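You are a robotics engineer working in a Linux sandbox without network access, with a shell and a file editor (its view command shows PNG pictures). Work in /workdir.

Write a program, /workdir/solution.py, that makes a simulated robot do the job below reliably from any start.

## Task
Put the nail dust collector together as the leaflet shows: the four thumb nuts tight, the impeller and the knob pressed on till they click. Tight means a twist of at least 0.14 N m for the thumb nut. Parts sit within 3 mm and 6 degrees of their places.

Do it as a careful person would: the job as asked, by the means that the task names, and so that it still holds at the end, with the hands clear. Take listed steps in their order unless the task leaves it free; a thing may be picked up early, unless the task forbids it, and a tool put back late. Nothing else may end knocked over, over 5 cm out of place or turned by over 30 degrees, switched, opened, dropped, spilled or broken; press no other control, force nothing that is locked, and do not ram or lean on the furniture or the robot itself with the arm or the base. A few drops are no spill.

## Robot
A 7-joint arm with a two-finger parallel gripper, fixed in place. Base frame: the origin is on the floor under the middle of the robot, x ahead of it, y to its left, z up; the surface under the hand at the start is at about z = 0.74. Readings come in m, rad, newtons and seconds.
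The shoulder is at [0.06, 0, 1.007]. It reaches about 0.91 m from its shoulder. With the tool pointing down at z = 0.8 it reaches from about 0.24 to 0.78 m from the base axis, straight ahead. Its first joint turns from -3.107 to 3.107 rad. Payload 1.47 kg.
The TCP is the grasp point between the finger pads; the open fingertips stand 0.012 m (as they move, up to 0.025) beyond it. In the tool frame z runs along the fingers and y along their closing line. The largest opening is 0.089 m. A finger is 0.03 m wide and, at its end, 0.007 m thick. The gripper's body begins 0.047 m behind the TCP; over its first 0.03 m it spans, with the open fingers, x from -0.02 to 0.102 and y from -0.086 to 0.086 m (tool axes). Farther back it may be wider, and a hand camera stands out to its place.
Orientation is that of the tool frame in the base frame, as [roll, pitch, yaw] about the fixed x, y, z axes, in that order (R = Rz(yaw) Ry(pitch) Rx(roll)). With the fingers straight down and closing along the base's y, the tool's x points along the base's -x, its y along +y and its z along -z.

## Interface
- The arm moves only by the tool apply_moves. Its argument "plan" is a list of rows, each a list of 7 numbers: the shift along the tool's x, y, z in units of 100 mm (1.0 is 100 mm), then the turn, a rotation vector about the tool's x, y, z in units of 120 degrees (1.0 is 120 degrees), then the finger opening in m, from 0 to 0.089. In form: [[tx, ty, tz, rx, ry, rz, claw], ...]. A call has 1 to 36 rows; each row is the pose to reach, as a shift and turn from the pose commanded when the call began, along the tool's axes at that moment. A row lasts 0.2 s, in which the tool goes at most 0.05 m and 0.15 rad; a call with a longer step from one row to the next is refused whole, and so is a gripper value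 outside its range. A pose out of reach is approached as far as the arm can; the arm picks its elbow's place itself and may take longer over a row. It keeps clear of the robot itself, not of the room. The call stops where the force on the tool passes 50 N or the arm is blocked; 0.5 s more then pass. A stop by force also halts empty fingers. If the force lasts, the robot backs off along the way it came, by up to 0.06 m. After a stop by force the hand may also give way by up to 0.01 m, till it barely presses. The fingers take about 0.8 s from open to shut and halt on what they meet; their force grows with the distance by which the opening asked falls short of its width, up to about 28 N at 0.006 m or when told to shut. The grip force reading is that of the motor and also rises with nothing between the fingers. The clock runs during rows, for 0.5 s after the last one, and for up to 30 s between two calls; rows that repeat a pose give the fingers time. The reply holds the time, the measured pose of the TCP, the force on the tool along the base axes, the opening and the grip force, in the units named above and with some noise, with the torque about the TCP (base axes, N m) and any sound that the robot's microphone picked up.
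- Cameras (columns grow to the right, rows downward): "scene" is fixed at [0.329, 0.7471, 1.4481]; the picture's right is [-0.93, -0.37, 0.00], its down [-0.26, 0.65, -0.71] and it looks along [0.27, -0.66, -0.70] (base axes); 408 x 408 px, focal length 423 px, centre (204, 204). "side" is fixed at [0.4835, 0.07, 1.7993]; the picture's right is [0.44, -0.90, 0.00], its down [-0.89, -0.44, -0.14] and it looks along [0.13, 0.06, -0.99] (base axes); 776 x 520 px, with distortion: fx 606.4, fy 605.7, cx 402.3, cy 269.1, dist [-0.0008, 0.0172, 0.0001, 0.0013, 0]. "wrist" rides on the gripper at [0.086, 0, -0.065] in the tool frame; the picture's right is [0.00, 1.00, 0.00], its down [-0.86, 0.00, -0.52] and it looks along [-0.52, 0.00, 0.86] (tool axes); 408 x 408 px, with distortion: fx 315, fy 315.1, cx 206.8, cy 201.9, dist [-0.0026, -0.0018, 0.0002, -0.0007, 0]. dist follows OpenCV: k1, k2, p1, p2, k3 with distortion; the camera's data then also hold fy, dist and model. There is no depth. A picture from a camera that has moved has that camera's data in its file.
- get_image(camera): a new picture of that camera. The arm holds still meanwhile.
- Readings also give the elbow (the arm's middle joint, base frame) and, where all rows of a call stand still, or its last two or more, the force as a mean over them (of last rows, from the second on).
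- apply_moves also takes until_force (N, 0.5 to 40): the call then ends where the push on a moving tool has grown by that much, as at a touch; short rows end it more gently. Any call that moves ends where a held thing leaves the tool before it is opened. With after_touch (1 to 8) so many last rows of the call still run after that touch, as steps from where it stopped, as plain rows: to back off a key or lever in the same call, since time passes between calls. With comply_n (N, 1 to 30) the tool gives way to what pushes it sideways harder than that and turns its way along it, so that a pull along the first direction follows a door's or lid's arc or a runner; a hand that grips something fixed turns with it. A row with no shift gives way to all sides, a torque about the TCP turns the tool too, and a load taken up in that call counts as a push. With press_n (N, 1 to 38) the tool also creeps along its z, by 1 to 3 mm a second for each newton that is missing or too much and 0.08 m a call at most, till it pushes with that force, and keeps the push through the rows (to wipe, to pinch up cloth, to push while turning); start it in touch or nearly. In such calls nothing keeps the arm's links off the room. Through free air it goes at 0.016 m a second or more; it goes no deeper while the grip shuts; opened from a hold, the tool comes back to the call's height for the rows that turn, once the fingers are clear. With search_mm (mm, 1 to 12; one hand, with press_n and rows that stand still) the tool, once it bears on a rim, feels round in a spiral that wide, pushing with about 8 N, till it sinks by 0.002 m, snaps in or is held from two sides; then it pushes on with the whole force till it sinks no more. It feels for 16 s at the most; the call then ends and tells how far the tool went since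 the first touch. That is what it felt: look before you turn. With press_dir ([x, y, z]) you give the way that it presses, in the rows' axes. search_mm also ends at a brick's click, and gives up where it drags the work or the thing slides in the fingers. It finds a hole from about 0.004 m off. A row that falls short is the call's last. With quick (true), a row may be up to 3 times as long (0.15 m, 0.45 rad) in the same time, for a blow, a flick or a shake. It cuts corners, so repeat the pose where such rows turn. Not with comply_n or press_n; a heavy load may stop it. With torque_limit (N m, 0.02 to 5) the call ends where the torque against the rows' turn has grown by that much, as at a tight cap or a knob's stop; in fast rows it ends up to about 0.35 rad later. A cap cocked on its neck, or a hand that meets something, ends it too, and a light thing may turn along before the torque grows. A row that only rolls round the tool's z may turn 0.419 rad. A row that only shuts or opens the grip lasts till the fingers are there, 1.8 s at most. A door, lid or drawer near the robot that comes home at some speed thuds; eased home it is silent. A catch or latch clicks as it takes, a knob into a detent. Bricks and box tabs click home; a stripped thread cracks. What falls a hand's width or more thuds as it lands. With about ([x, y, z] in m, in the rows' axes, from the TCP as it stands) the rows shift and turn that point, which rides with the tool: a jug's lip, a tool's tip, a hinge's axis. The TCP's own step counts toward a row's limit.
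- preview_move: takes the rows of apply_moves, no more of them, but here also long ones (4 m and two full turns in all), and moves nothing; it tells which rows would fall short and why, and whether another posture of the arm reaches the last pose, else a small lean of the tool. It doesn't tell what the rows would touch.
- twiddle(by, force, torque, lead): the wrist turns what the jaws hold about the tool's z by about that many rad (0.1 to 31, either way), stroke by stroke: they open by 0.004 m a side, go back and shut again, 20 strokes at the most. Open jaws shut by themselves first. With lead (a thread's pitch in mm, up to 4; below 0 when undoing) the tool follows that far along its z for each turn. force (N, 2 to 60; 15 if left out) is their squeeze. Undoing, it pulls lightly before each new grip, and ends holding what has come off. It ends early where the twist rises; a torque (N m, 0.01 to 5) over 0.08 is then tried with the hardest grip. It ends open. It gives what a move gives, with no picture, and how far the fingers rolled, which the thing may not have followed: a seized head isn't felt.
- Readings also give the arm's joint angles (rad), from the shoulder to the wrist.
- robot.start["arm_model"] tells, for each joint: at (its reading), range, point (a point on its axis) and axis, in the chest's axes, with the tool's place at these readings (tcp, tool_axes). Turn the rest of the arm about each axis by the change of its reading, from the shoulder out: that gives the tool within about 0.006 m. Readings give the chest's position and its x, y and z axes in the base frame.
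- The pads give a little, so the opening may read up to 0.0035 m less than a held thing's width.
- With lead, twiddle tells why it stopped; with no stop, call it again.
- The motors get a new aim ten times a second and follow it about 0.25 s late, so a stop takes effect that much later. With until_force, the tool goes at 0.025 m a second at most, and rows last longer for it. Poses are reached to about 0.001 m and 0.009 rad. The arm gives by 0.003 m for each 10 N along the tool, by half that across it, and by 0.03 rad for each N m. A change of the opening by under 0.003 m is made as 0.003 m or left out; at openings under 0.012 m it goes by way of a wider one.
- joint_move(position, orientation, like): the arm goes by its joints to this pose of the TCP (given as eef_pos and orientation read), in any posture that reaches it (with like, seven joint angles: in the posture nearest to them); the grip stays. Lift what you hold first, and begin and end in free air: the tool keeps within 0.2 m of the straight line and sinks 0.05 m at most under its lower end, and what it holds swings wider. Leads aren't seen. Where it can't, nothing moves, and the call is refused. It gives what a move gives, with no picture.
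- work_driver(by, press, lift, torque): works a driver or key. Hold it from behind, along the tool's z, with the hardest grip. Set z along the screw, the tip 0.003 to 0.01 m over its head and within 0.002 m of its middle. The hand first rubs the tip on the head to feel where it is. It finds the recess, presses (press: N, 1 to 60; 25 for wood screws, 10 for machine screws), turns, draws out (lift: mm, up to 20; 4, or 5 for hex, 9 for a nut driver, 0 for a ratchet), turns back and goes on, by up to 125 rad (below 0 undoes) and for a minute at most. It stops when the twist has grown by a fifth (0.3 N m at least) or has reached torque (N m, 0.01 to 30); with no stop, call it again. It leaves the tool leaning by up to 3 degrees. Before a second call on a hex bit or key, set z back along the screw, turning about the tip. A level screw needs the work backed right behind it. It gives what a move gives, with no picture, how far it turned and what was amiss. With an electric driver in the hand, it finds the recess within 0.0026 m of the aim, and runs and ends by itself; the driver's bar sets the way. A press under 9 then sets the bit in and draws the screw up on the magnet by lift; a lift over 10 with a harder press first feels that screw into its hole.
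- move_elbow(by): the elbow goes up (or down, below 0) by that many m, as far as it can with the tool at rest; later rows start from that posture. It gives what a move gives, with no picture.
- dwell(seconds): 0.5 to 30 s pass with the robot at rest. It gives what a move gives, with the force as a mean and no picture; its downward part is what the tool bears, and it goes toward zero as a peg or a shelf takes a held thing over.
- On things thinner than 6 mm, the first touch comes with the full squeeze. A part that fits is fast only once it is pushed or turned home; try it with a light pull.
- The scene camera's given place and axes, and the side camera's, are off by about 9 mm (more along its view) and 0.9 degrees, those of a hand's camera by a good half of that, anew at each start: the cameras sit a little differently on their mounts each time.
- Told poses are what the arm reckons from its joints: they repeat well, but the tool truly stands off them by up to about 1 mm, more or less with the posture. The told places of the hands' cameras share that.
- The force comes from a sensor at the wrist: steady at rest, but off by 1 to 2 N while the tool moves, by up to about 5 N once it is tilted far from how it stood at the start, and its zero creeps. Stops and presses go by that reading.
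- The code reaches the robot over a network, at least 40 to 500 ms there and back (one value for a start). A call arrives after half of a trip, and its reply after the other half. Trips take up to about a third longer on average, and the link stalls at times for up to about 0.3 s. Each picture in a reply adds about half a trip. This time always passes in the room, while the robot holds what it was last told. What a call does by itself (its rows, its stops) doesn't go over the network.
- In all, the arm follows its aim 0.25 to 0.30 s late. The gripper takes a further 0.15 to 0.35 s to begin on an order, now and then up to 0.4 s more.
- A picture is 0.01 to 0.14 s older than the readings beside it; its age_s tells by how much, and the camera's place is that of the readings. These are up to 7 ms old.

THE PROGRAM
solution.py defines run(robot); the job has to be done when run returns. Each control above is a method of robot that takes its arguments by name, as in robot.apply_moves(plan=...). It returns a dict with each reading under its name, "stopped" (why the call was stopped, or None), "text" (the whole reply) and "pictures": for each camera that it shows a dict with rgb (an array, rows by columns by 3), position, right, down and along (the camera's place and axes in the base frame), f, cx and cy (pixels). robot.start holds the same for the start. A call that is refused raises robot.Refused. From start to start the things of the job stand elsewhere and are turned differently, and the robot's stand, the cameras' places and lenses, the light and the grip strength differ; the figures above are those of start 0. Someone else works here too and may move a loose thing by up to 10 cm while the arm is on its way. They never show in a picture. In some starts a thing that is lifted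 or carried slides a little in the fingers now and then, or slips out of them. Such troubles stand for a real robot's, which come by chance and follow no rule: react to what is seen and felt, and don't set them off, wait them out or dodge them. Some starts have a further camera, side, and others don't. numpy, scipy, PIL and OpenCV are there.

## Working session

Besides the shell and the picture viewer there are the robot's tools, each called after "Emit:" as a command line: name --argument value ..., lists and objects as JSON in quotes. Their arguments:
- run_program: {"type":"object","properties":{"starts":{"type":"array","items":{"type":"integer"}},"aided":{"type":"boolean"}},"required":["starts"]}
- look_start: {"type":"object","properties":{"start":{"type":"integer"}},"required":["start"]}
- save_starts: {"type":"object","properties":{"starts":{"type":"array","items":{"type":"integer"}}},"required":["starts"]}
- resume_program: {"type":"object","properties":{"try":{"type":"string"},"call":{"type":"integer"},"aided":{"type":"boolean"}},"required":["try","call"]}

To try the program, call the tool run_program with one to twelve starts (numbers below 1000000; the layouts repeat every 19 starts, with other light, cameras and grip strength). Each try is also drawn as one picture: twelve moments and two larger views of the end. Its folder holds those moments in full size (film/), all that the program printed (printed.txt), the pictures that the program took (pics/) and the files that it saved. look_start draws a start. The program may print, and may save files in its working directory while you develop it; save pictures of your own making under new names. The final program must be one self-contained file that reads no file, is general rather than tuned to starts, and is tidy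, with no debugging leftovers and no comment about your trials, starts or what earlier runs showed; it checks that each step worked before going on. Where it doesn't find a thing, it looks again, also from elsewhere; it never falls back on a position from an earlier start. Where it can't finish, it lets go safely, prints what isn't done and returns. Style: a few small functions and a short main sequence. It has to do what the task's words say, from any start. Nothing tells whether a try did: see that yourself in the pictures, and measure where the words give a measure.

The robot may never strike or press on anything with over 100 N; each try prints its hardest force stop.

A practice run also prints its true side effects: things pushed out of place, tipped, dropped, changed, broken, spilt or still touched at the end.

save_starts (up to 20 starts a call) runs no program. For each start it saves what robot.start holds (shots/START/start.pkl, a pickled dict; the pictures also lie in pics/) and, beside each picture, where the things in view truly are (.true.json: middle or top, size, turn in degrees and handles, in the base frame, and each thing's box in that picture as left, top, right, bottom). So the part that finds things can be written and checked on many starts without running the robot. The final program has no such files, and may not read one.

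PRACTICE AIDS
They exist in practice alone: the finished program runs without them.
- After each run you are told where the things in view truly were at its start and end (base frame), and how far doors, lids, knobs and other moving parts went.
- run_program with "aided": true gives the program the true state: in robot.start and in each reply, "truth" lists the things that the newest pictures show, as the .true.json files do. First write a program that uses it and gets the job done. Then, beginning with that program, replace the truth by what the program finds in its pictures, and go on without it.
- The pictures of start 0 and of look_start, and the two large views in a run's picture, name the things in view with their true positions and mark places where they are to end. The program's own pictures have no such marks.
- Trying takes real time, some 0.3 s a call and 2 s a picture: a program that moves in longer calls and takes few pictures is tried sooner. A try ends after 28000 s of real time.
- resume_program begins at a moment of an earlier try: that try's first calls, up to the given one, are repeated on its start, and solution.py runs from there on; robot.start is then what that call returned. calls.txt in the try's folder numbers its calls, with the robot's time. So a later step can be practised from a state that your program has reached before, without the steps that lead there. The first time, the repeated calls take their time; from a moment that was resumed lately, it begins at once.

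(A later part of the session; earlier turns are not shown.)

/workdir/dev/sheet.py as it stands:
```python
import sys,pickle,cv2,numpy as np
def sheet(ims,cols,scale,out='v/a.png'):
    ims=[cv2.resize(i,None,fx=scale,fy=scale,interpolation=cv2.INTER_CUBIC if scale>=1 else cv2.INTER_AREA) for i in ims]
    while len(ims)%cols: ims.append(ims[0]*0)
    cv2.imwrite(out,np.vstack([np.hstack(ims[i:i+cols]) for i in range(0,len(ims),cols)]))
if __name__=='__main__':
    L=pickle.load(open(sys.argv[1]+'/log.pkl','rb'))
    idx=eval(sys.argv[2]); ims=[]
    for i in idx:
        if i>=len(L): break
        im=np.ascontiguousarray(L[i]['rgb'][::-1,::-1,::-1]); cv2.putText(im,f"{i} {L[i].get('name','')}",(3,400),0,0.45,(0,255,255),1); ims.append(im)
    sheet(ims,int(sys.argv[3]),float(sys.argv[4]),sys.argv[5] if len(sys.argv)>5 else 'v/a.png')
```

View /workdir/v/a.png

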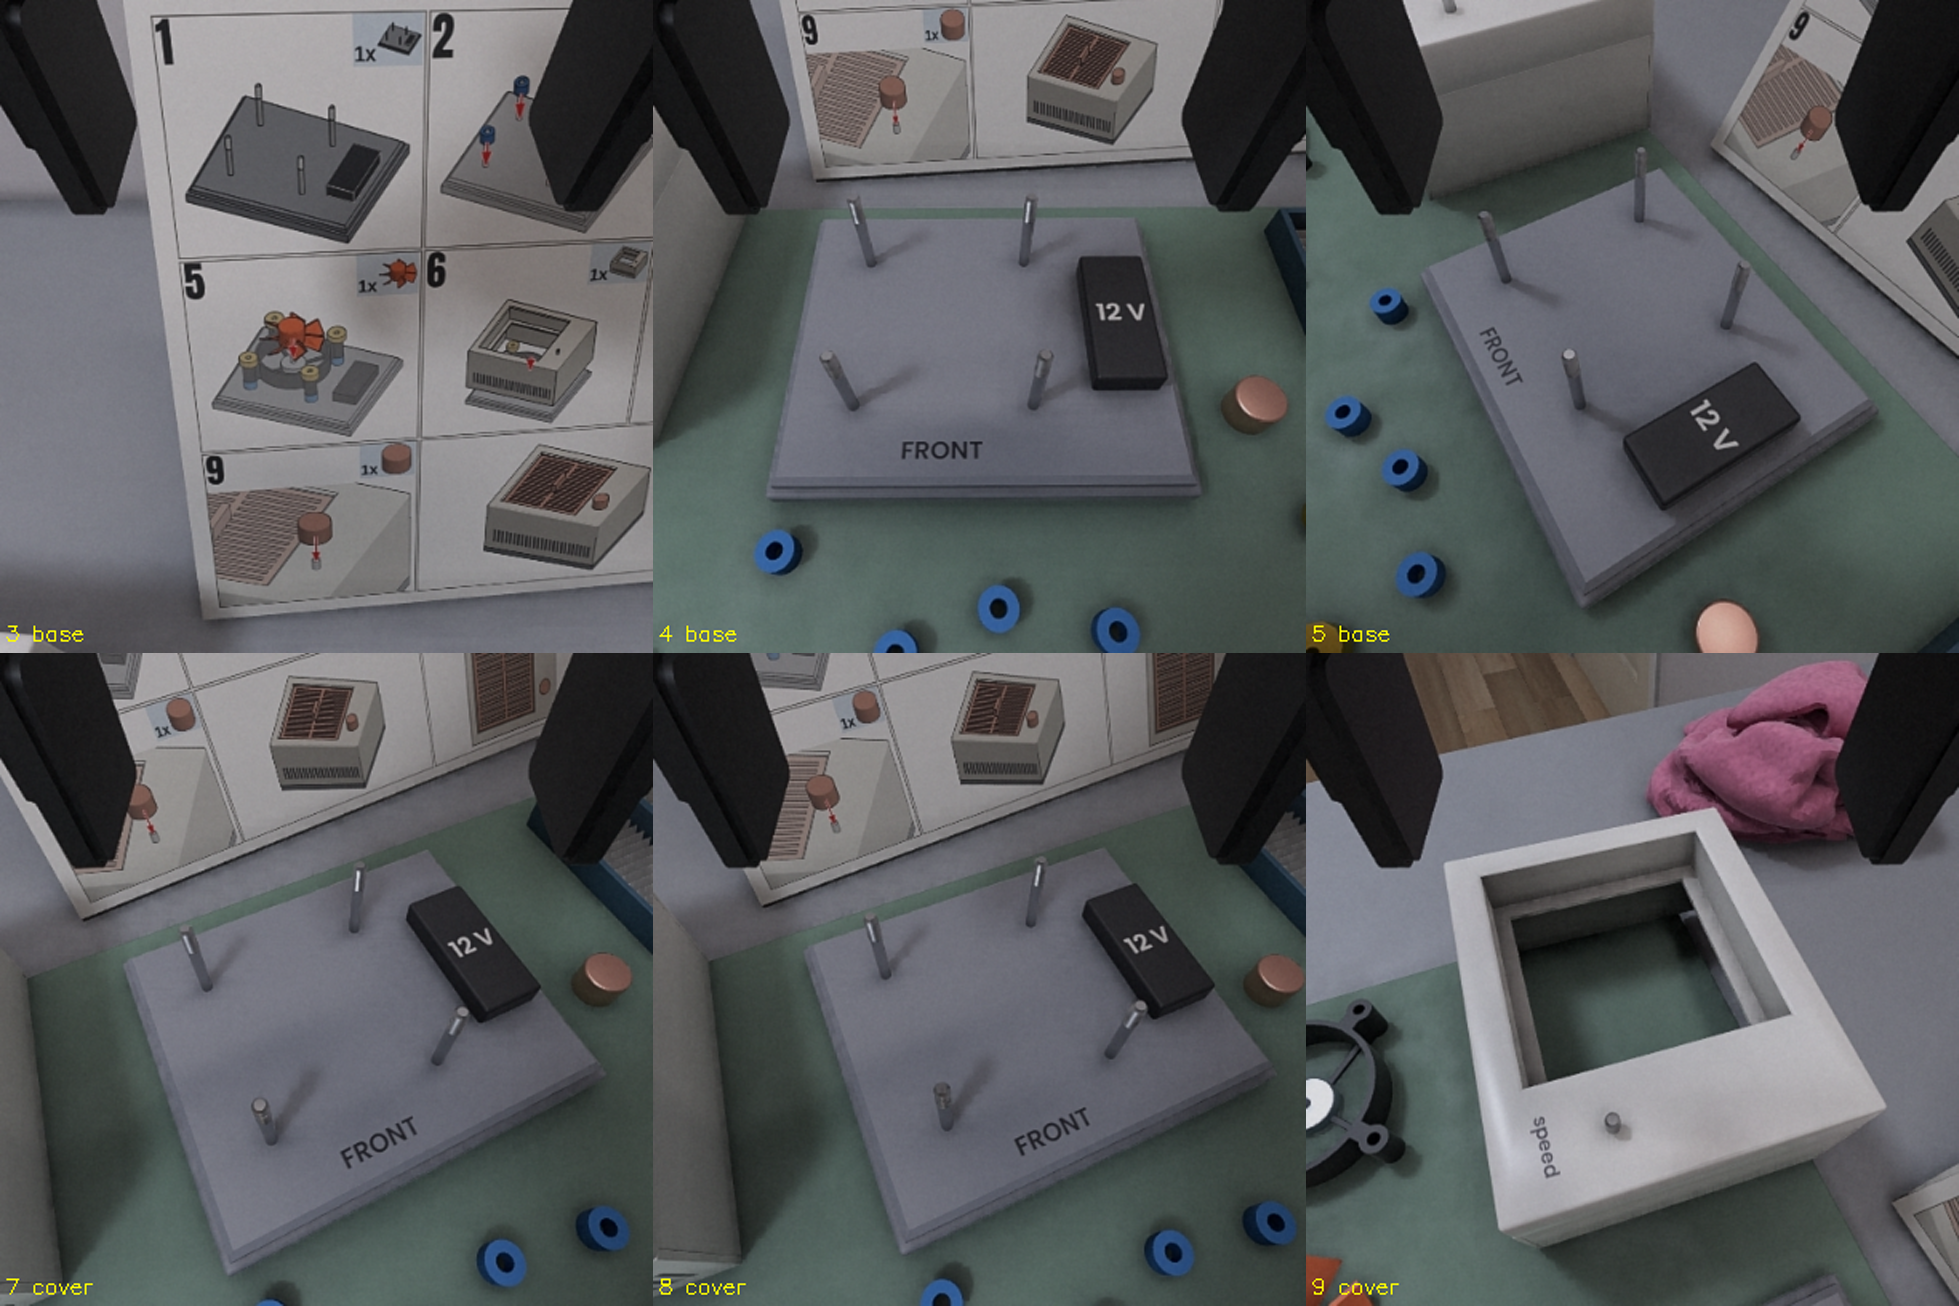

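View /workdir/v/b.png

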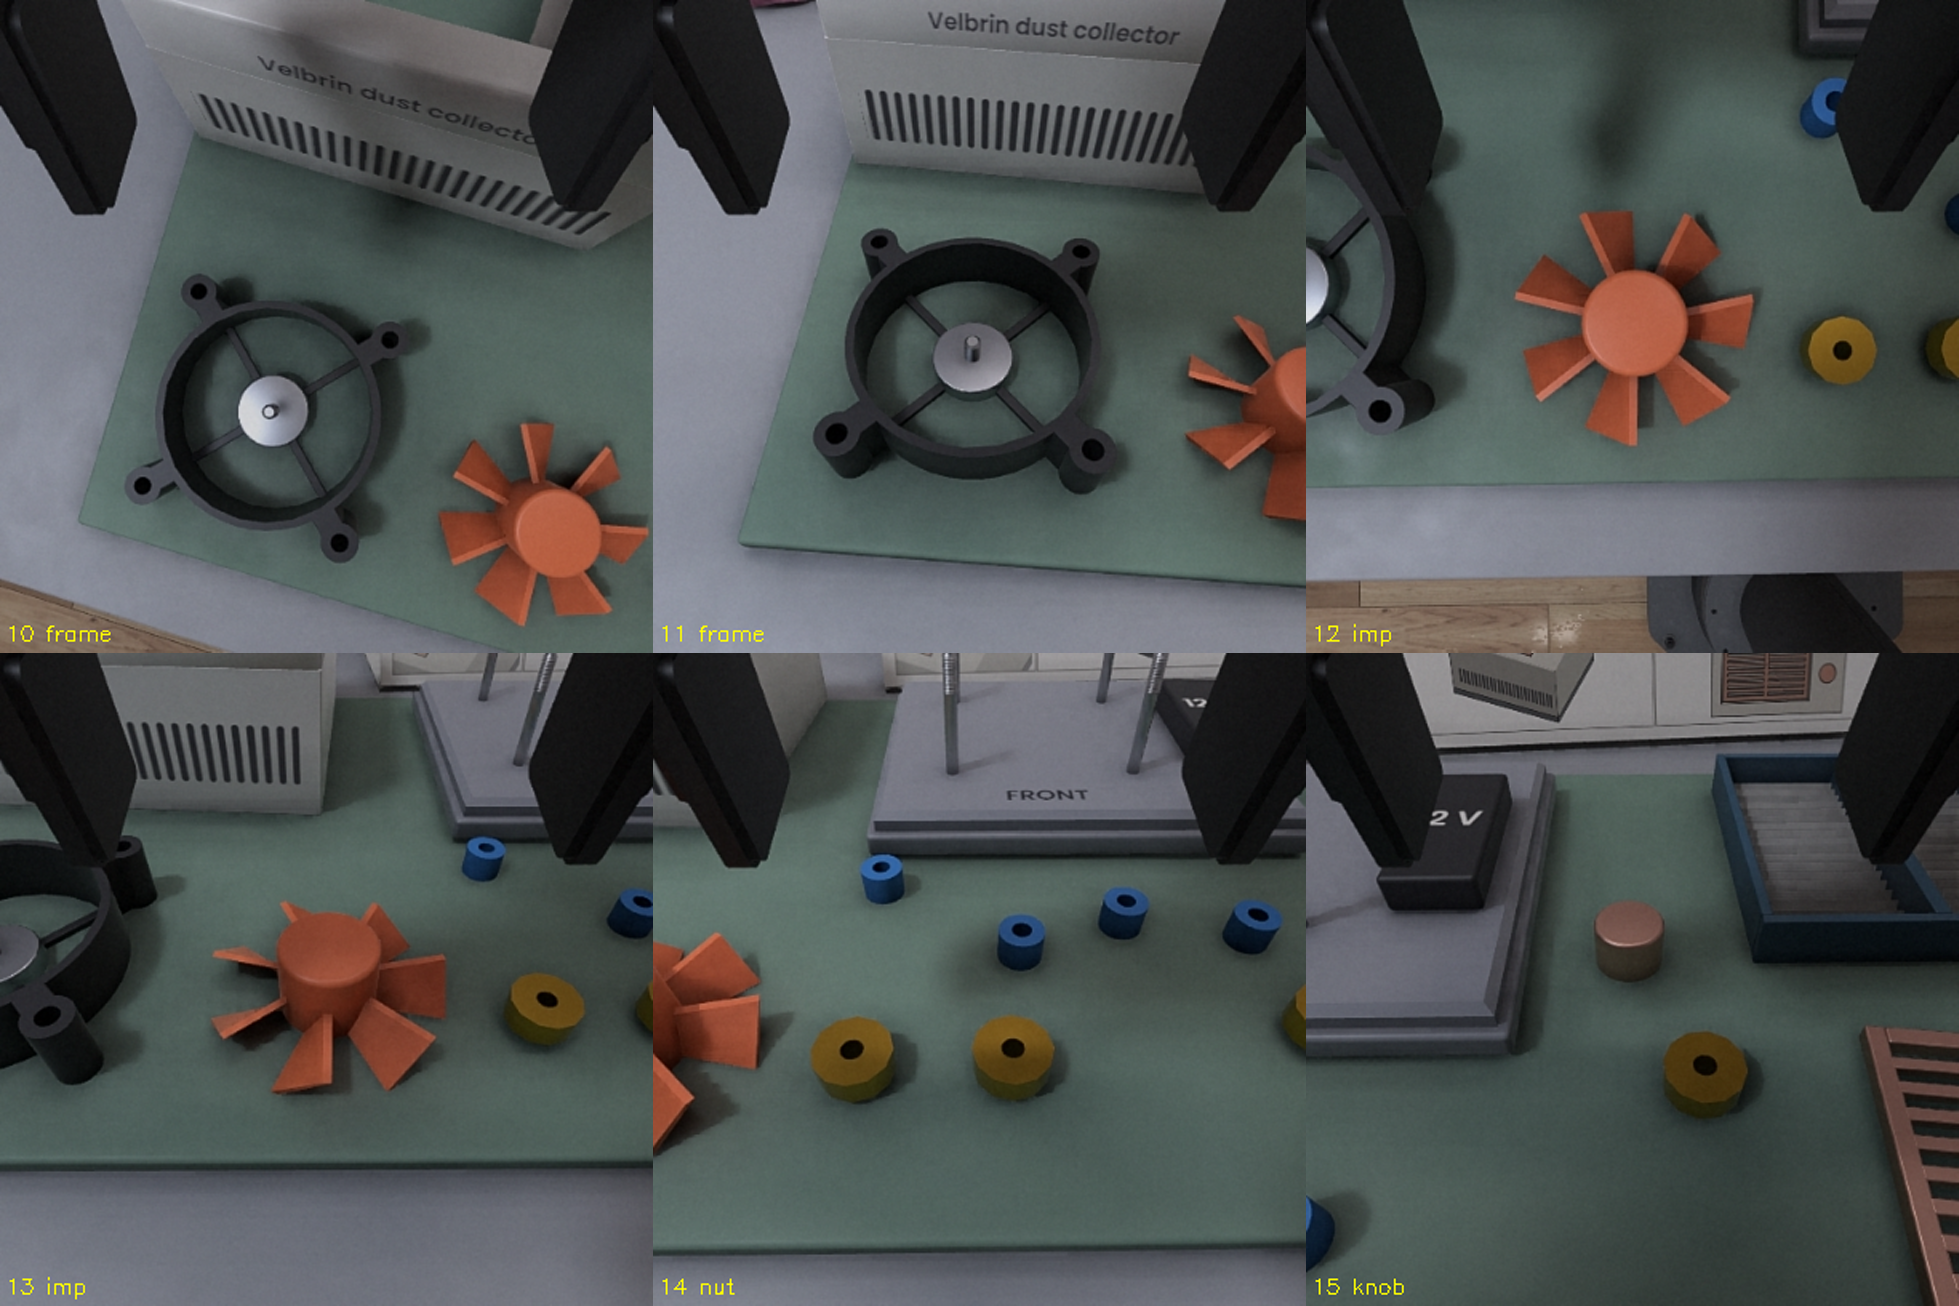

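View /workdir/v/c.png

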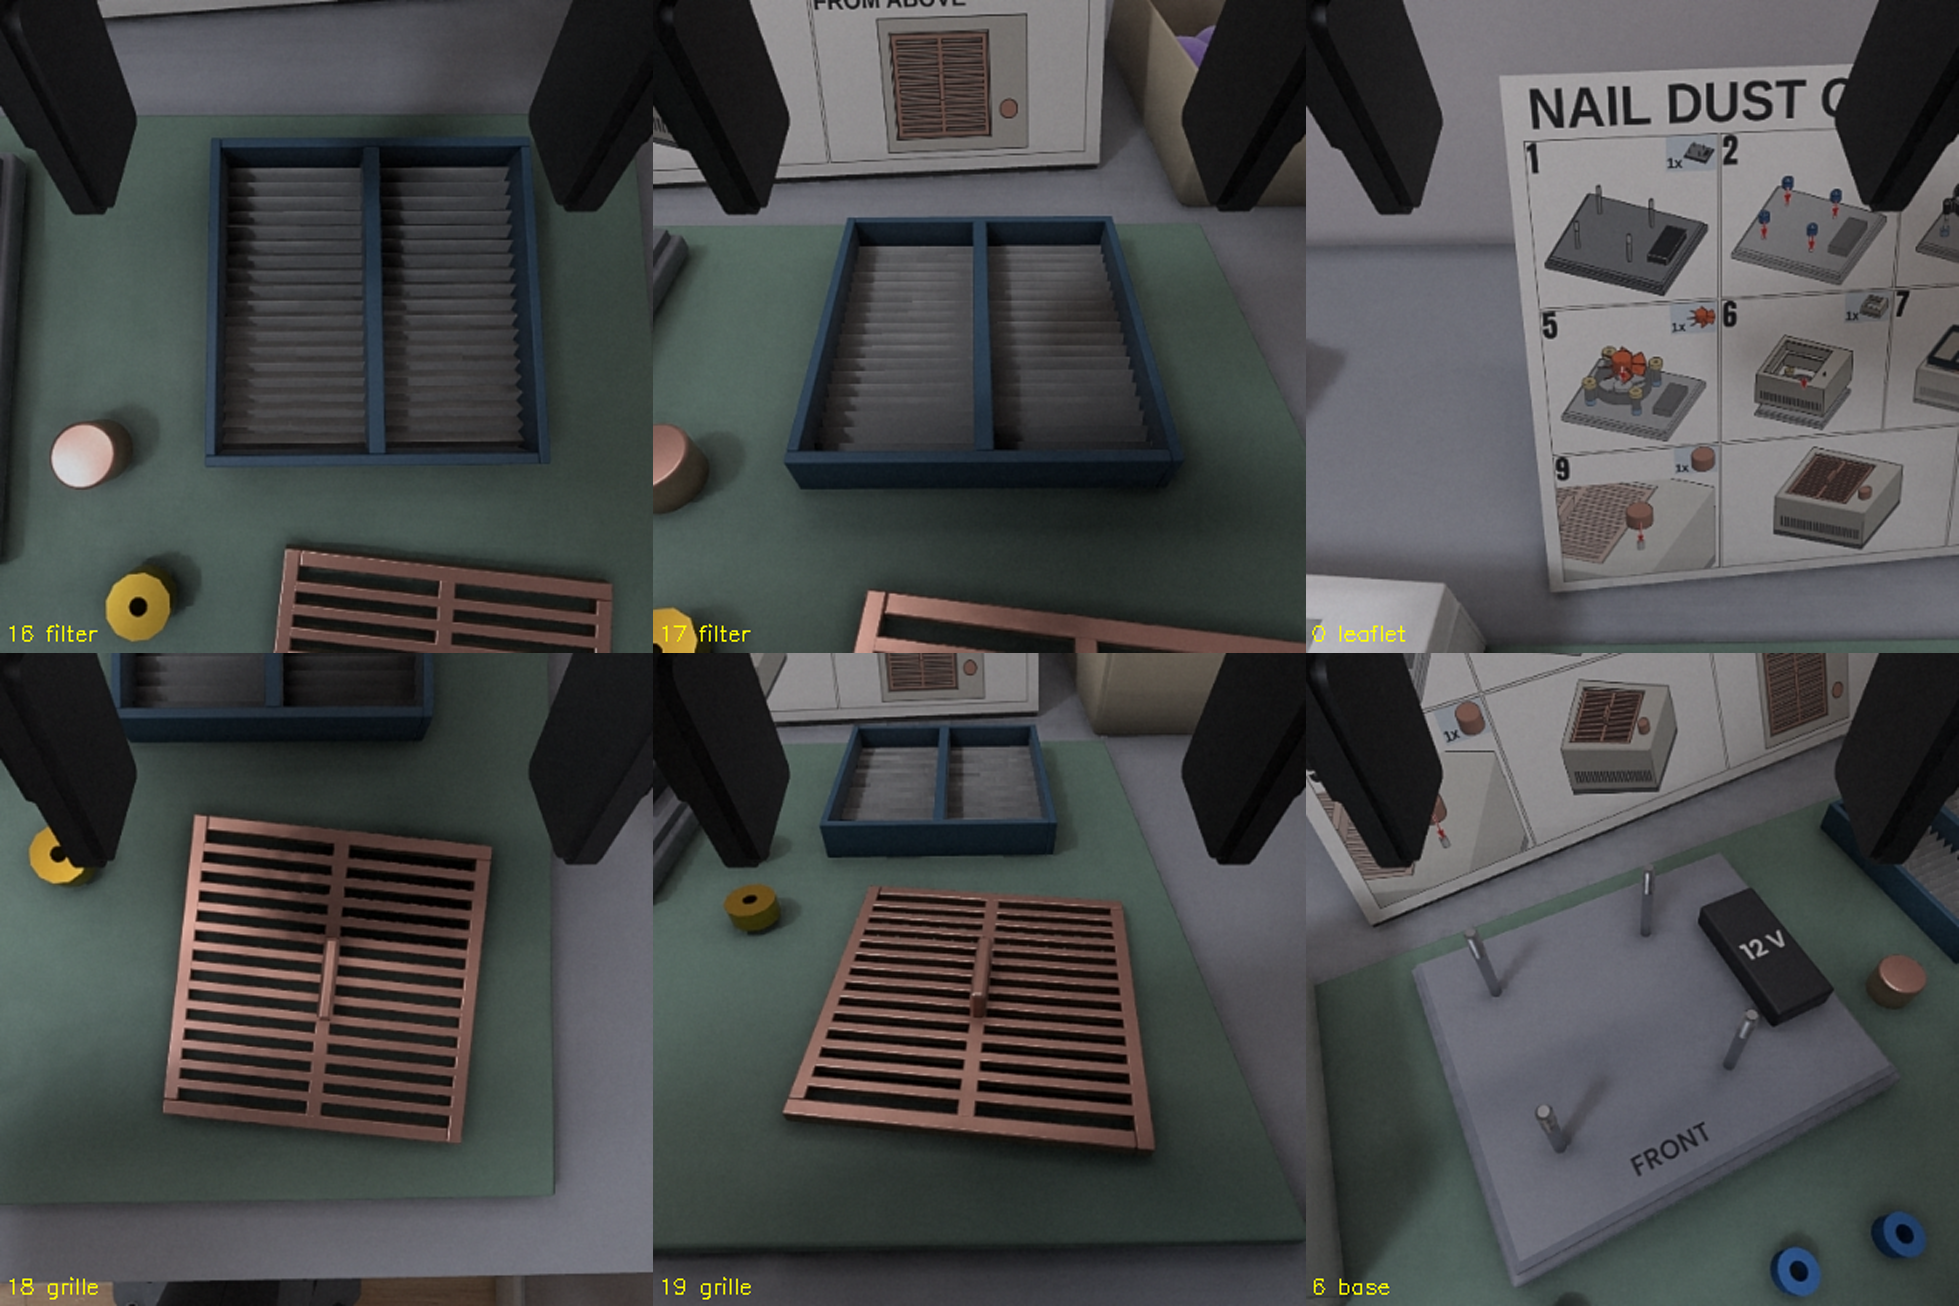

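```bash
cd /workdir
cat > dev/lib0.py <<'EOF'
import numpy as np, cv2, pickle, time
from scipy.spatial.transform import Rotation as Rot
DOWN = np.diag([1., -1., -1.])
def rz(a): return Rot.from_euler('z', a).as_matrix()
def ry(a): return Rot.from_euler('y', a).as_matrix()
def rx(a): return Rot.from_euler('x', a).as_matrix()
def tool(yaw=0., lean=0.):
    return rz(np.radians(yaw)) @ ry(-np.radians(lean)) @ DOWN
CAM = np.array([0.086, 0, -0.065]); ALONG = np.array([-0.517, 0, 0.856])
def brief(o): return ' '.join(f"{k}={o[k]}" for k in o if k not in ('text','truth','pictures','chest position','chest axes','elbow','arm_model',"joints allow a turn about the tool's z of") and o[k] is not None)
class A:
    def __init__(s, robot):
        s.r = robot; s.log = []; o = robot.start
        if 'eef_pos' not in o: o = robot.dwell(seconds=.5)
        s.take(o); s.claw = min(.089, o['gripper_width'])
        if o['grip_force'] > 8: s.claw = 0
    def take(s, o):
        s.o = o; s.p = np.array(o['eef_pos']); s.R = Rot.from_euler('xyz', o['orientation']).as_matrix(); return o
    def home(s):
        o = s.take(s.r.joint_move(position=[.45, .15, 1.02], orientation=[np.pi, 0, .35], like=[.35, 0, 0, 1.8, 0, 1.3, 0])); return o
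    def go(s, p, R=None, claw=None, step=0.04, rstep=0.13, hold=0, **kw):
        R = s.R if R is None else R
        if claw is not None: s.claw = claw
        p = np.array(p, float)
        while True:
            d = s.R.T @ (p - s.p); w = Rot.from_matrix(s.R.T @ R).as_rotvec()
            n = max(1, int(np.ceil(max(np.linalg.norm(d) / step, np.linalg.norm(w) / rstep))))
            m = min(n, 36 - hold)
            rows = [list(d * k / n * 10) + list(w * k / n / np.radians(120)) + [s.claw] for k in range(1, m + 1)]
            rows += [rows[-1]] * hold
            o = s.take(s.r.apply_moves(plan=[[float(x) for x in r] for r in rows], **kw))
            if m == n or o['stopped']: return o
    def still(s, n=1, claw=None, **kw):
        if claw is not None: s.claw = claw
        return s.take(s.r.apply_moves(plan=[[0,0,0,0,0,0,s.claw]]*n, **kw))
    def pic(s, name='', cam='wrist'):
        o = s.r.get_image(camera=cam)
        p = dict(o['pictures'][cam]); p['p'] = s.p; p['R'] = s.R; p['name'] = name; p['o'] = {k: v for k, v in s.o.items() if k != 'pictures'}; p['truth'] = o.get('truth'); s.truth = o.get('truth')
        s.log.append(p); return p
    def view(s, target, dist, yaw, lean, name=''):
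        R = tool(yaw, lean)
        p = np.array(target) - R @ (CAM + ALONG * dist)
        o = s.go(p, R, hold=1)
        if o['stopped'] or np.linalg.norm(s.p - p) > .003: print('STOP', name, brief(o))
        return s.pic(name)
    def save(s): pickle.dump(s.log, open('log.pkl', 'wb'))
def truth(o, name): return [t for t in o.get('truth', []) if name in t['name']]
EOF
cat dev/lib0.py > solution.py; cat >> solution.py <<'EOF'
def run(robot):
    a = A(robot)
    print(brief(a.home()))
    B = [0.60, 0.11, 0.77]
    for yaw, lean, d in [(0,31,.3),(0,0,.25),(60,10,.25),(120,0,.25),(160,0,.25),(60,31,.25),(0,31,.2),(-60,10,.25),(-120,0,.25),(-60,31,.25)]:
        a.view(B, d, yaw, lean, 'base'); print(a.o['joint angles'])
    a.home()
    C=[0.649,0.348,0.83]
    for yaw, lean, d in [(0,31,.28),(0,0,.25),(90,0,.25),(170,0,.25),(90,31,.25),(-60,0,.25)]:
        if yaw<0: a.view(C,.28,20,20)
        a.view(C, d, yaw, lean, 'cover')
    a.home()
    # fingertip offsets
    for w in (0.089, 0.07, 0.05, 0.03, 0.016, 0.0):
        a.go([0.44, -0.03, 0.83], tool(0, 0), claw=w, hold=5)
        a.pic('fingers %.3f' % w)
        a.go([0.44, -0.03, 0.78], hold=1)
        o = a.go([0.44, -0.03, 0.75], tool(0,0), step=.002, until_force=3)
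        print(w, brief(o)); print('   ', brief(a.take(robot.dwell(seconds=.5))))
    for lean in (15, 30, 45):
        a.go([0.44, -0.03, 0.80], tool(0, lean), claw=0, hold=2)
        o = a.go([0.44, -0.03, 0.75], tool(0,lean), step=.002, until_force=3)
        print(lean, brief(o)); a.pic('lean', 'side')
    a.go([0.44, -0.03, 0.85], tool(0,0))
    a.save()
EOF
```

```text
(no output)
```

Emit:
run_program --starts '[12]' --aided true

```text
start 12: the program ran to its end; ended at 140 s after 77 calls; force stops 0; side effects: none; picture: runs/004_start12/film.png
truly, at the start (base frame, m): damper sleeve middle [0.496, 0.097, 0.754], turned 144.0 degrees; damper sleeve middle [0.517, 0.188, 0.754], turned -1.0 degrees; damper sleeve middle [0.481, 0.136, 0.754], turned -91.0 degrees; damper sleeve middle [0.488, 0.052, 0.754], turned -90.0 degrees; fan frame middle [0.458, 0.377, 0.76], turned -90.0 degrees; collector cover middle [0.649, 0.348, 0.799], turned -94.0 degrees; pleated filter middle [0.638, -0.133, 0.758], turned -90.0 degrees; intake grille middle [0.478, -0.153, 0.758], turned -97.0 degrees; thumb nut middle [0.433, 0.187, 0.754], turned -90.0 degrees; thumb nut middle [0.433, 0.142, 0.754], turned -90.0 degrees; thumb nut middle [0.528, -0.048, 0.754], turned -40.0 degrees; thumb nut middle [0.445, 0.045, 0.754], turned 174.0 degrees; impeller middle [0.443, 0.257, 0.761], turned -90.0 degrees; speed knob middle [0.581, -0.028, 0.756], turned -20.0 degrees; collector work board middle [0.553, 0.102, 0.744], turned -90.0 degrees; collector base middle [0.618, 0.102, 0.782], turned -90.0 degrees
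truly, at the end (base frame, m): damper sleeve middle [0.496, 0.097, 0.754], turned 144.0 degrees; damper sleeve middle [0.517, 0.188, 0.754], turned -1.0 degrees; damper sleeve middle [0.481, 0.136, 0.754], turned -91.0 degrees; damper sleeve middle [0.488, 0.052, 0.754], turned -90.0 degrees; fan frame middle [0.458, 0.377, 0.76], turned -90.0 degrees; collector cover middle [0.649, 0.348, 0.799], turned -94.0 degrees; pleated filter middle [0.638, -0.133, 0.758], turned -90.0 degrees; intake grille middle [0.478, -0.153, 0.758], turned -97.0 degrees; thumb nut middle [0.433, 0.187, 0.754], turned -90.0 degrees; thumb nut middle [0.433, 0.142, 0.754], turned -90.0 degrees; thumb nut middle [0.528, -0.048, 0.754], turned -40.0 degrees; thumb nut middle [0.445, 0.045, 0.754], turned 174.0 degrees; impeller middle [0.443, 0.257, 0.761], turned -90.0 degrees; speed knob middle [0.581, -0.028, 0.756], turned -20.0 degrees; collector work board middle [0.553, 0.102, 0.744], turned -90.0 degrees; collector base middle [0.618, 0.102, 0.782], turned -90.0 degrees
orce=0.0 joint angles=[0.106, 0.112, -0.178, 2.573, 0.047, 0.459, -0.117]
0.0 stopped=stopped in row 6: the force on the tool changed by as much as was asked; the commanded pose now lies on the row's line, as far along as the tool got t=115.2 eef_pos=[0.4402, -0.0296, 0.7722] orientation=[3.135, -0.004, -0.005] wrist_force=[-0.5, 0.3, 1.0] torque=[-0.04, -0.04, 0.0] gripper_width=0.0 grip_force=22.4 joint angles=[0.11, 0.113, -0.18, 2.576, 0.031, 0.452, -0.093] stopped in row 6=the force on the tool changed by as much as was asked; the commanded pose now lies on the row's line, as far along as the tool got
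    t=116.5 eef_pos=[0.4401, -0.0296, 0.7722] orientation=[3.135, -0.004, -0.005] wrist_force=[-0.4, 0.2, 0.2] mean force=[-0.45, 0.2, 0.31] torque=[-0.04, -0.05, 0.0] gripper_width=0.0 grip_force=22.2 joint angles=[0.11, 0.112, -0.18, 2.576, 0.031, 0.45, -0.093]
15 stopped=stopped in row 15: the force on the tool changed by as much as was asked; the commanded pose now lies on the row's line, as far along as the tool got t=122.1 eef_pos=[0.4405, -0.0302, 0.7753] orientation=[-3.141, -0.26, -0.003] wrist_force=[-0.2, -0.1, 0.3] torque=[0.01, -0.01, 0.01] gripper_width=0.0 grip_force=22.7 joint angles=[0.127, 0.052, -0.157, 2.777, 0.269, 0.056, -0.293] stopped in row 15=the force on the tool changed by as much as was asked; the commanded pose now lies on the row's line, as far along as the tool got
30 stopped=stopped in row 15: the force on the tool changed by as much as was asked; the commanded pose now lies on the row's line, as far along as the tool got t=128.9 eef_pos=[0.4398, -0.0299, 0.7764] orientation=[3.142, -0.525, 0.003] wrist_force=[0.1, 0.2, 1.2] torque=[0.01, 0.1, 0.0] gripper_width=0.0 grip_force=21.8 joint angles=[0.284, 0.124, -0.271, 2.541, 2.683, 0.051, -2.656] stopped in row 15=the force on the tool changed by as much as was asked; the commanded pose now lies on the row's line, as far along as the tool got
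45 stopped=stopped in row 14: the force on the tool changed by as much as was asked; the commanded pose now lies on the row's line, as far along as the tool got t=135.0 eef_pos=[0.4399, -0.0303, 0.7757] orientation=[3.14, -0.787, 0.0] wrist_force=[-0.3, 0.1, 1.7] torque=[-0.02, 0.07, -0.02] gripper_width=0.0 grip_force=22.5 joint angles=[0.321, 0.054, -0.405, 2.733, 2.972, 0.433, -3.032] stopped in row 14=the force on the tool changed by as much as was asked; the commanded pose now lies on the row's line, as far along as the tool got
```

```bash
cd /workdir; sed -e 's/stopped[ =]in row.*tool got t=/TOUCH t=/; s/stopped in row.*//' runs/004_start12/printed.txt | cut -c1-250 | head -32; python3 dev/sheet.py runs/004_start12 "range(0,23)" 6 0.8
```

```text
t=3.5 eef_pos=[0.4497, 0.15, 1.0205] orientation=[3.14, 0.0, 0.349] wrist_force=[0.4, -0.4, 0.1] torque=[0.06, 0.07, 0.0] gripper_width=0.089 grip_force=0.1 joint angles=[0.365, -0.202, 0.003, 2.103, 0.0, 1.241, 0.019]
[0.194, -0.14, 0.035, 2.398, -0.314, 0.372, 0.489]
[0.173, 0.454, 0.014, 1.578, 0.0, 1.107, 0.183]
[-0.003, 0.269, 0.201, 1.862, 0.094, 0.906, -0.909]
[-0.014, 0.283, 0.323, 1.843, -0.105, 1.028, -1.747]
[-0.122, 0.215, 0.391, 1.936, -0.094, 1.018, -2.478]
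[-0.26, 0.094, 0.274, 2.187, 0.724, 0.702, -1.566]
[0.3, 0.087, -0.152, 2.447, -0.775, 0.101, 0.902]
[0.325, 0.291, -0.101, 1.815, -0.164, 0.993, 1.365]
[0.332, 0.227, -0.208, 1.906, 0.051, 1.018, 2.192]
[0.564, 0.258, -0.11, 1.929, -0.618, 1.004, 1.859]
STOP cover t=44.5 eef_pos=[0.6772, 0.347, 0.9835] orientation=[3.141, -0.096, -0.003] wrist_force=[0.0, -0.4, -0.2] torque=[0.03, -0.01, 0.0] gripper_width=0.089 grip_force=0.1 joint angles=[0.501, 1.07, 0.141, 0.374, -0.175, 1.62, 0.553] out of reac
STOP cover t=47.0 eef_pos=[0.6665, 0.3599, 0.9826] orientation=[3.126, -0.073, 0.483] wrist_force=[-0.2, 0.3, 0.0] torque=[-0.05, -0.03, 0.0] gripper_width=0.089 grip_force=0.1 joint angles=[0.515, 1.082, 0.159, 0.351, -0.162, 1.641, 0.084] out of re
0.089 stopped=TOUCH t=76.2 eef_pos=[0.4401, -0.0296, 0.7603] orientation=[3.14, -0.003, -0.005] wrist_force=[-0.5, -0.3, 1.0] torque=[0.06, -0.01, 0.01] gripper_width=0.089 grip_force=0.0 joint angles=[0.106, 0.152, -0.175, 2.576, 0.063, 0.414, -0.11
    t=77.5 eef_pos=[0.4402, -0.0296, 0.7603] orientation=[3.14, -0.003, -0.005] wrist_force=[0.0, -0.4, 0.6] mean force=[-0.13, -0.32, 0.69] torque=[0.06, 0.01, 0.0] gripper_width=0.089 grip_force=0.1 joint angles=[0.108, 0.152, -0.175, 2.576, 0.061,
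0.07 stopped=TOUCH t=84.4 eef_pos=[0.4408, -0.0301, 0.7668] orientation=[-3.14, 0.002, 0.004] wrist_force=[-0.3, 0.0, 0.5] torque=[0.0, -0.04, 0.0] gripper_width=0.0701 grip_force=0.0 joint angles=[0.108, 0.134, -0.18, 2.569, 0.058, 0.443, -0.126] 
    t=85.8 eef_pos=[0.4408, -0.0301, 0.7668] orientation=[-3.14, 0.002, 0.004] wrist_force=[-0.3, 0.1, 0.6] mean force=[-0.15, 0.06, 0.54] torque=[-0.04, -0.06, 0.0] gripper_width=0.0701 grip_force=0.0 joint angles=[0.106, 0.134, -0.178, 2.569, 0.059
0.05 stopped=TOUCH t=92.2 eef_pos=[0.4399, -0.0298, 0.7707] orientation=[-3.14, -0.002, -0.005] wrist_force=[-0.8, 0.0, 1.1] torque=[0.01, -0.04, -0.02] gripper_width=0.0499 grip_force=0.0 joint angles=[0.108, 0.117, -0.18, 2.576, 0.051, 0.449, -0.11
    t=93.5 eef_pos=[0.4401, -0.0298, 0.7707] orientation=[-3.14, -0.003, -0.005] wrist_force=[-0.6, -0.2, 0.8] mean force=[-0.53, -0.07, 0.63] torque=[0.02, -0.1, 0.0] gripper_width=0.0499 grip_force=0.1 joint angles=[0.108, 0.117, -0.18, 2.576, 0.05
0.03 stopped=TOUCH t=99.7 eef_pos=[0.4403, -0.0305, 0.7729] orientation=[3.14, 0.005, 0.003] wrist_force=[0.1, 0.3, 0.6] torque=[-0.05, 0.02, 0.0] gripper_width=0.0301 grip_force=0.1 joint angles=[0.106, 0.113, -0.18, 2.567, 0.04, 0.466, -0.112] 
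    t=101.1 eef_pos=[0.4404, -0.0305, 0.7729] orientation=[3.14, 0.005, 0.003] wrist_force=[0.0, 0.3, 0.5] mean force=[0.02, 0.36, 0.61] torque=[-0.04, 0.0, 0.0] gripper_width=0.0301 grip_force=0.1 joint angles=[0.108, 0.115, -0.18, 2.567, 0.04, 0.46
0.016 stopped=TOUCH t=107.4 eef_pos=[0.4405, -0.0298, 0.7731] orientation=[-3.14, 0.0, 0.004] wrist_force=[0.0, 0.1, 0.3] torque=[-0.01, -0.02, 0.0] gripper_width=0.016 grip_force=0.1 joint angles=[0.106, 0.112, -0.178, 2.573, 0.047, 0.461, -0.117] 
    t=108.8 eef_pos=[0.4403, -0.0298, 0.7731] orientation=[-3.14, 0.0, 0.004] wrist_force=[-0.1, 0.2, 0.2] mean force=[0.0, -0.02, 0.24] torque=[-0.04, -0.01, 0.0] gripper_width=0.016 grip_force=0.0 joint angles=[0.106, 0.112, -0.178, 2.573, 0.047, 0
0.0 stopped=TOUCH t=115.2 eef_pos=[0.4402, -0.0296, 0.7722] orientation=[3.135, -0.004, -0.005] wrist_force=[-0.5, 0.3, 1.0] torque=[-0.04, -0.04, 0.0] gripper_width=0.0 grip_force=22.4 joint angles=[0.11, 0.113, -0.18, 2.576, 0.031, 0.452, -0.093] 
    t=116.5 eef_pos=[0.4401, -0.0296, 0.7722] orientation=[3.135, -0.004, -0.005] wrist_force=[-0.4, 0.2, 0.2] mean force=[-0.45, 0.2, 0.31] torque=[-0.04, -0.05, 0.0] gripper_width=0.0 grip_force=22.2 joint angles=[0.11, 0.112, -0.18, 2.576, 0.031, 
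15 stopped=TOUCH t=122.1 eef_pos=[0.4405, -0.0302, 0.7753] orientation=[-3.141, -0.26, -0.003] wrist_force=[-0.2, -0.1, 0.3] torque=[0.01, -0.01, 0.01] gripper_width=0.0 grip_force=22.7 joint angles=[0.127, 0.052, -0.157, 2.777, 0.269, 0.056, -0.293]
30 stopped=TOUCH t=128.9 eef_pos=[0.4398, -0.0299, 0.7764] orientation=[3.142, -0.525, 0.003] wrist_force=[0.1, 0.2, 1.2] torque=[0.01, 0.1, 0.0] gripper_width=0.0 grip_force=21.8 joint angles=[0.284, 0.124, -0.271, 2.541, 2.683, 0.051, -2.656] 
45 stopped=TOUCH t=135.0 eef_pos=[0.4399, -0.0303, 0.7757] orientation=[3.14, -0.787, 0.0] wrist_force=[-0.3, 0.1, 1.7] torque=[-0.02, 0.07, -0.02] gripper_width=0.0 grip_force=22.5 joint angles=[0.321, 0.054, -0.405, 2.733, 2.972, 0.433, -3.032] 
```

View /workdir/v/a.png

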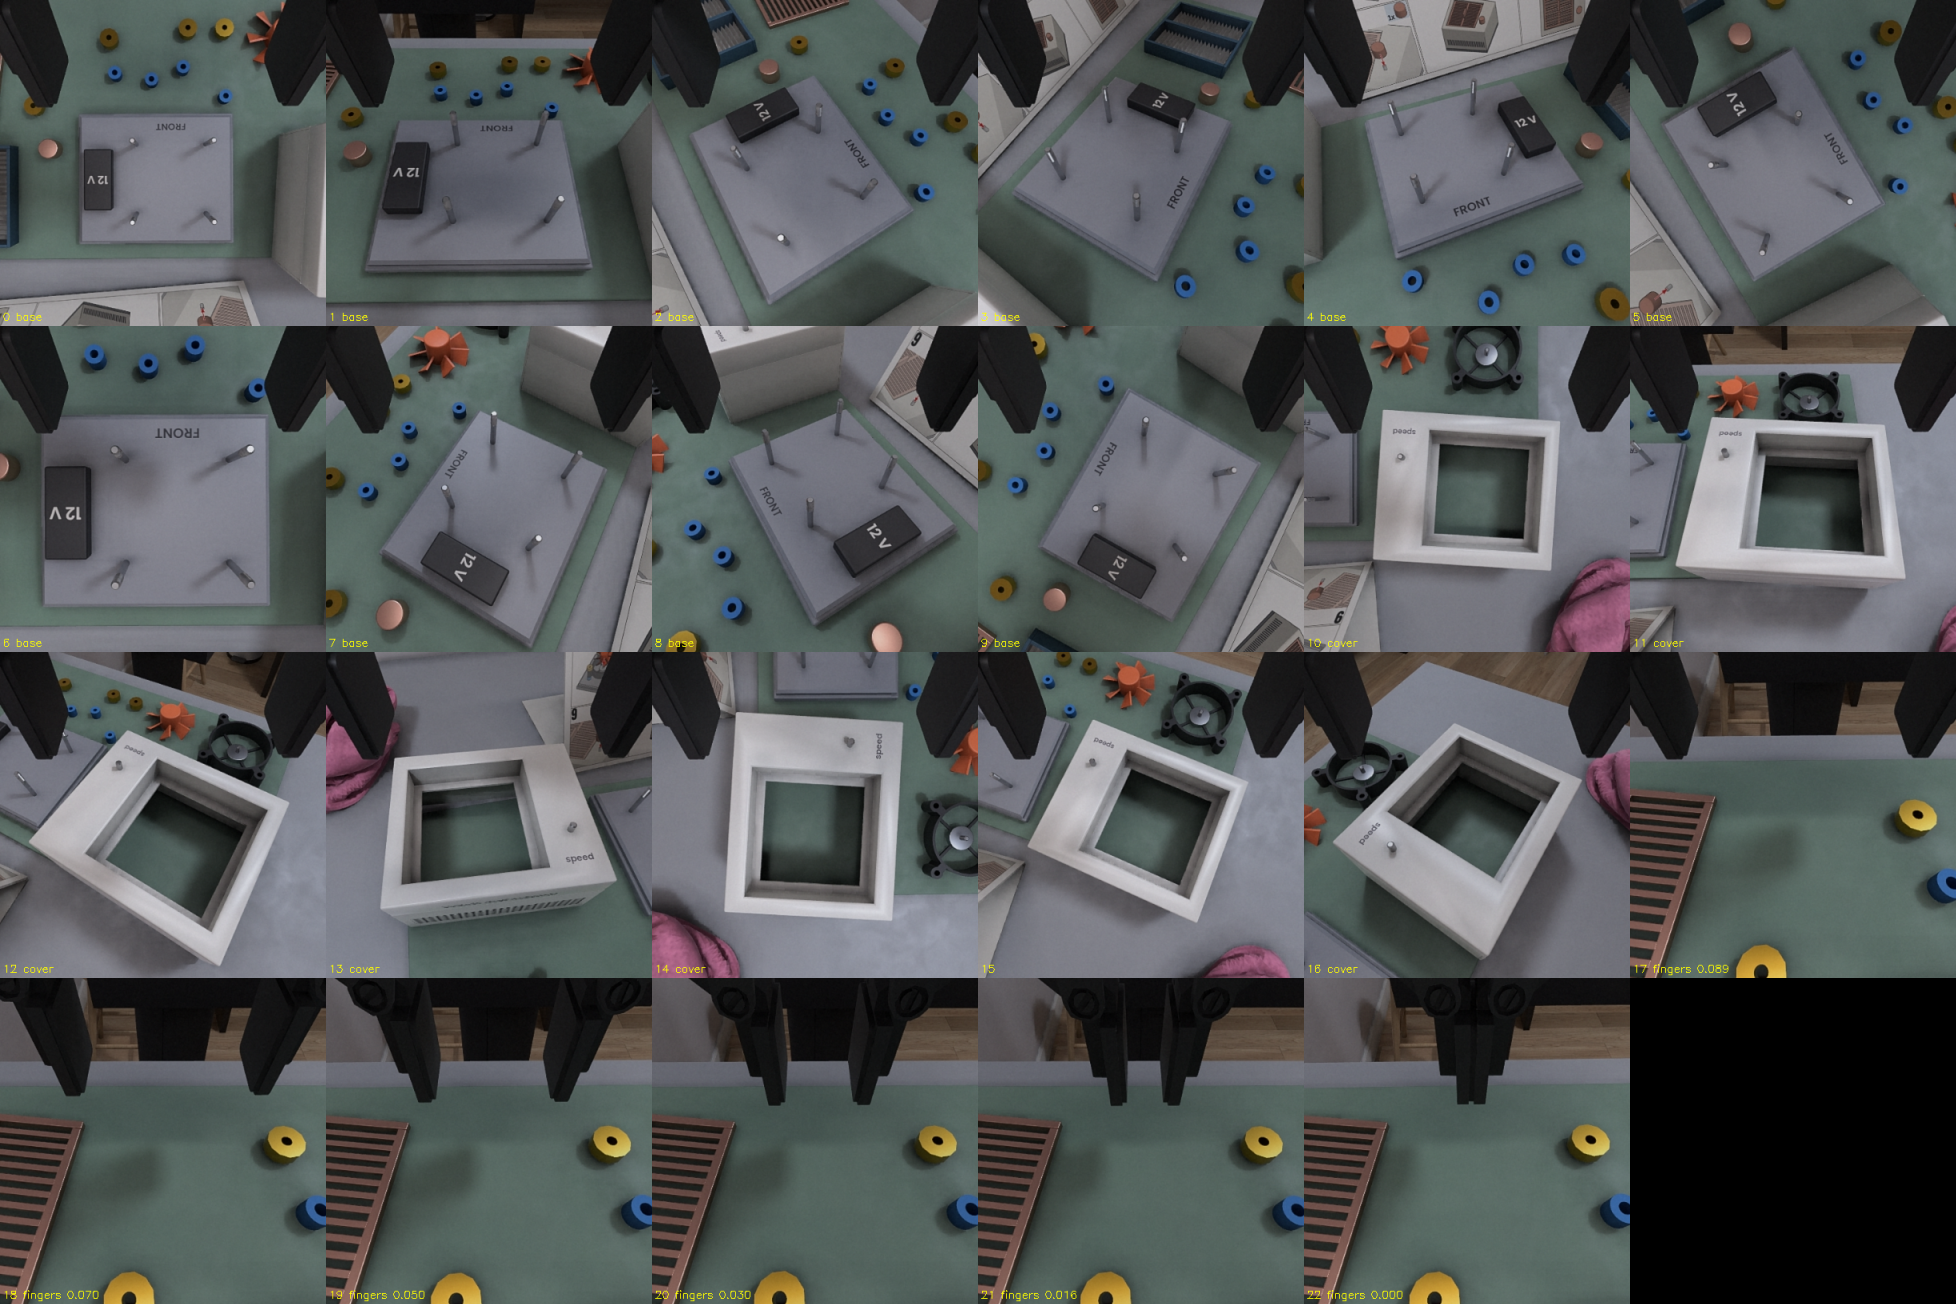

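```bash
cd /workdir
cat > dev/cal0.py <<'EOF'
import pickle,numpy as np,cv2
from scipy.optimize import least_squares
from scipy.spatial.transform import Rotation as Rot
L=pickle.load(open('runs/004_start12/log.pkl','rb'))[:23]+pickle.load(open('runs/003_start12/log.pkl','rb'))
def cam(p,c):
    R=np.array([p['right'],p['down'],p['along']]).T
    u,_,vt=np.linalg.svd(R);R=u@vt
    return p['position']+R@c[:3], R@Rot.from_rotvec(c[3:6]).as_matrix()
def proj(p,c,X):
    o,R=cam(p,c); Y=(np.atleast_2d(X)-o)@R
    x,y=Y[:,0]/Y[:,2],Y[:,1]/Y[:,2]; k1,k2,p1,p2,k3=p['dist']; r=x*x+y*y; s=1+k1*r+k2*r*r
    return np.c_[p['f']*(x*s+2*p1*x*y+p2*(r+2*x*x))+p['cx'],p['fy']*(y*s+p1*(r+2*y*y)+2*p2*x*y)+p['cy']]
if __name__=='__main__':
    T=[t for t in L[0]['truth'] if t['name'] in('damper sleeve','thumb nut')]
    P=np.array([[t['centre'][0],t['centre'][1],.760] for t in T]); c=np.zeros(6)
    for it,win in enumerate([9,4,3]):
        obs=[]
        for i,p in enumerate(L):
            g=p['rgb'].astype(np.float32); uv=proj(p,c,P); o,R=cam(p,c)
            for j,(u,v) in enumerate(uv):
                if not(15<u<393 and 15<v<393): continue
                z=(P[j]-o)@R[:,2]
                if z>.36 or z<0: continue
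                f=g[...,2]-g[...,0] if 'sleeve' in T[j]['name'] else g[...,0]-g[...,2]
                r=.003*315/z
                f=cv2.GaussianBlur(f,(0,0),r*.6)-cv2.GaussianBlur(f,(0,0),r*1.5)
                x0,y0=int(round(u)),int(round(v)); w=f[y0-win:y0+win+1,x0-win:x0+win+1]
                a,b=np.unravel_index(w.argmin(),w.shape); y,x=y0-win+a,x0-win+b
                if w.min()>-5 or min(a,b)==0 or max(a,b)==2*win: continue
                dx=(f[y,x-1]-f[y,x+1])/2/(f[y,x-1]+f[y,x+1]-2*f[y,x]); dy=(f[y-1,x]-f[y+1,x])/2/(f[y-1,x]+f[y+1,x]-2*f[y,x])
                obs.append((i,j,x+dx,y+dy))
        def res(x):
            Q=x[6:].reshape(-1,3)
            return np.concatenate([proj(L[i],x[:6],Q[j])[0]-[u,v] for i,j,u,v in obs])
        s=least_squares(res,np.r_[c,P.ravel()],loss='cauchy',f_scale=.7,x_scale=1e-3)
        c=s.x[:6];P=s.x[6:].reshape(-1,3); r=res(s.x).reshape(-1,2)
        print(len(obs),np.median(np.hypot(*r.T)),np.round(c*1000,2))
    print(np.round((P-[[*t['centre'][:2],.76] for t in T])*1000,2))
    I=np.array([o[0] for o in obs])
    print([(int(i),int((I==i).sum()),*np.round(np.median(r[I==i],0),1).tolist()) for i in np.unique(I)])
    np.save('dev/c12.npy',c)
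    p=L[1]; print(p['R'].T@(p['position']-p['p']), p['R'].T@np.array([p['right'],p['down'],p['along']]).T)
EOF
python3 dev/cal0.py
```

```text
79 0.32829822365603556 [ 4.   -1.27  1.71 -2.04 -6.72  6.83]
85 0.29554847656896854 [ 4.02 -1.57  1.65 -3.04 -6.76  7.39]
85 0.29014197937179925 [ 4.02 -1.57  1.67 -3.09 -6.72  7.55]
[[ 0.15  1.69 -0.67]
 [ 0.17  1.7  -0.42]
 [ 0.24  1.66 -0.26]
 [ 0.34  1.58 -0.24]
 [ 0.24  1.57 -0.02]
 [ 0.16  1.54 -0.14]
 [ 0.13  1.48 -0.21]
 [ 0.14  1.59 -0.29]]
[(0, 7, 0.0, -0.2), (1, 8, 0.2, 0.3), (2, 7, 0.2, -0.1), (3, 5, 0.1, 0.5), (4, 5, -0.7, 0.2), (5, 5, -0.4, 0.1), (6, 4, -0.1, -0.3), (7, 5, -0.1, -0.1), (8, 4, 0.2, 0.0), (9, 6, -0.2, 0.3), (14, 1, 0.3, -0.0), (17, 1, -0.1, -0.0), (18, 1, 0.4, -0.1), (19, 1, -0.1, -0.2), (20, 1, -0.2, 0.1), (21, 1, 0.3, -0.2), (22, 1, -0.2, 0.1), (27, 2, 0.4, -0.1), (28, 4, -0.1, 0.1), (29, 2, -0.1, -0.4), (30, 2, -0.7, -0.4), (31, 2, 0.2, -0.1), (35, 1, -0.2, 0.2), (36, 1, -0.2, -0.4), (37, 4, 0.3, -0.2), (38, 1, 0.3, 0.1), (39, 1, -0.2, 0.2), (41, 1, -0.1, -0.4), (42, 1, 0.1, -0.0)]
[ 0.08629671 -0.0019314  -0.06543009] [[ 7.76296436e-04 -8.57460137e-01 -5.14574392e-01]
 [ 1.00003037e+00  1.30750974e-03 -7.47623476e-04]
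 [ 1.30958688e-03 -5.14594495e-01  8.57383698e-01]]
```

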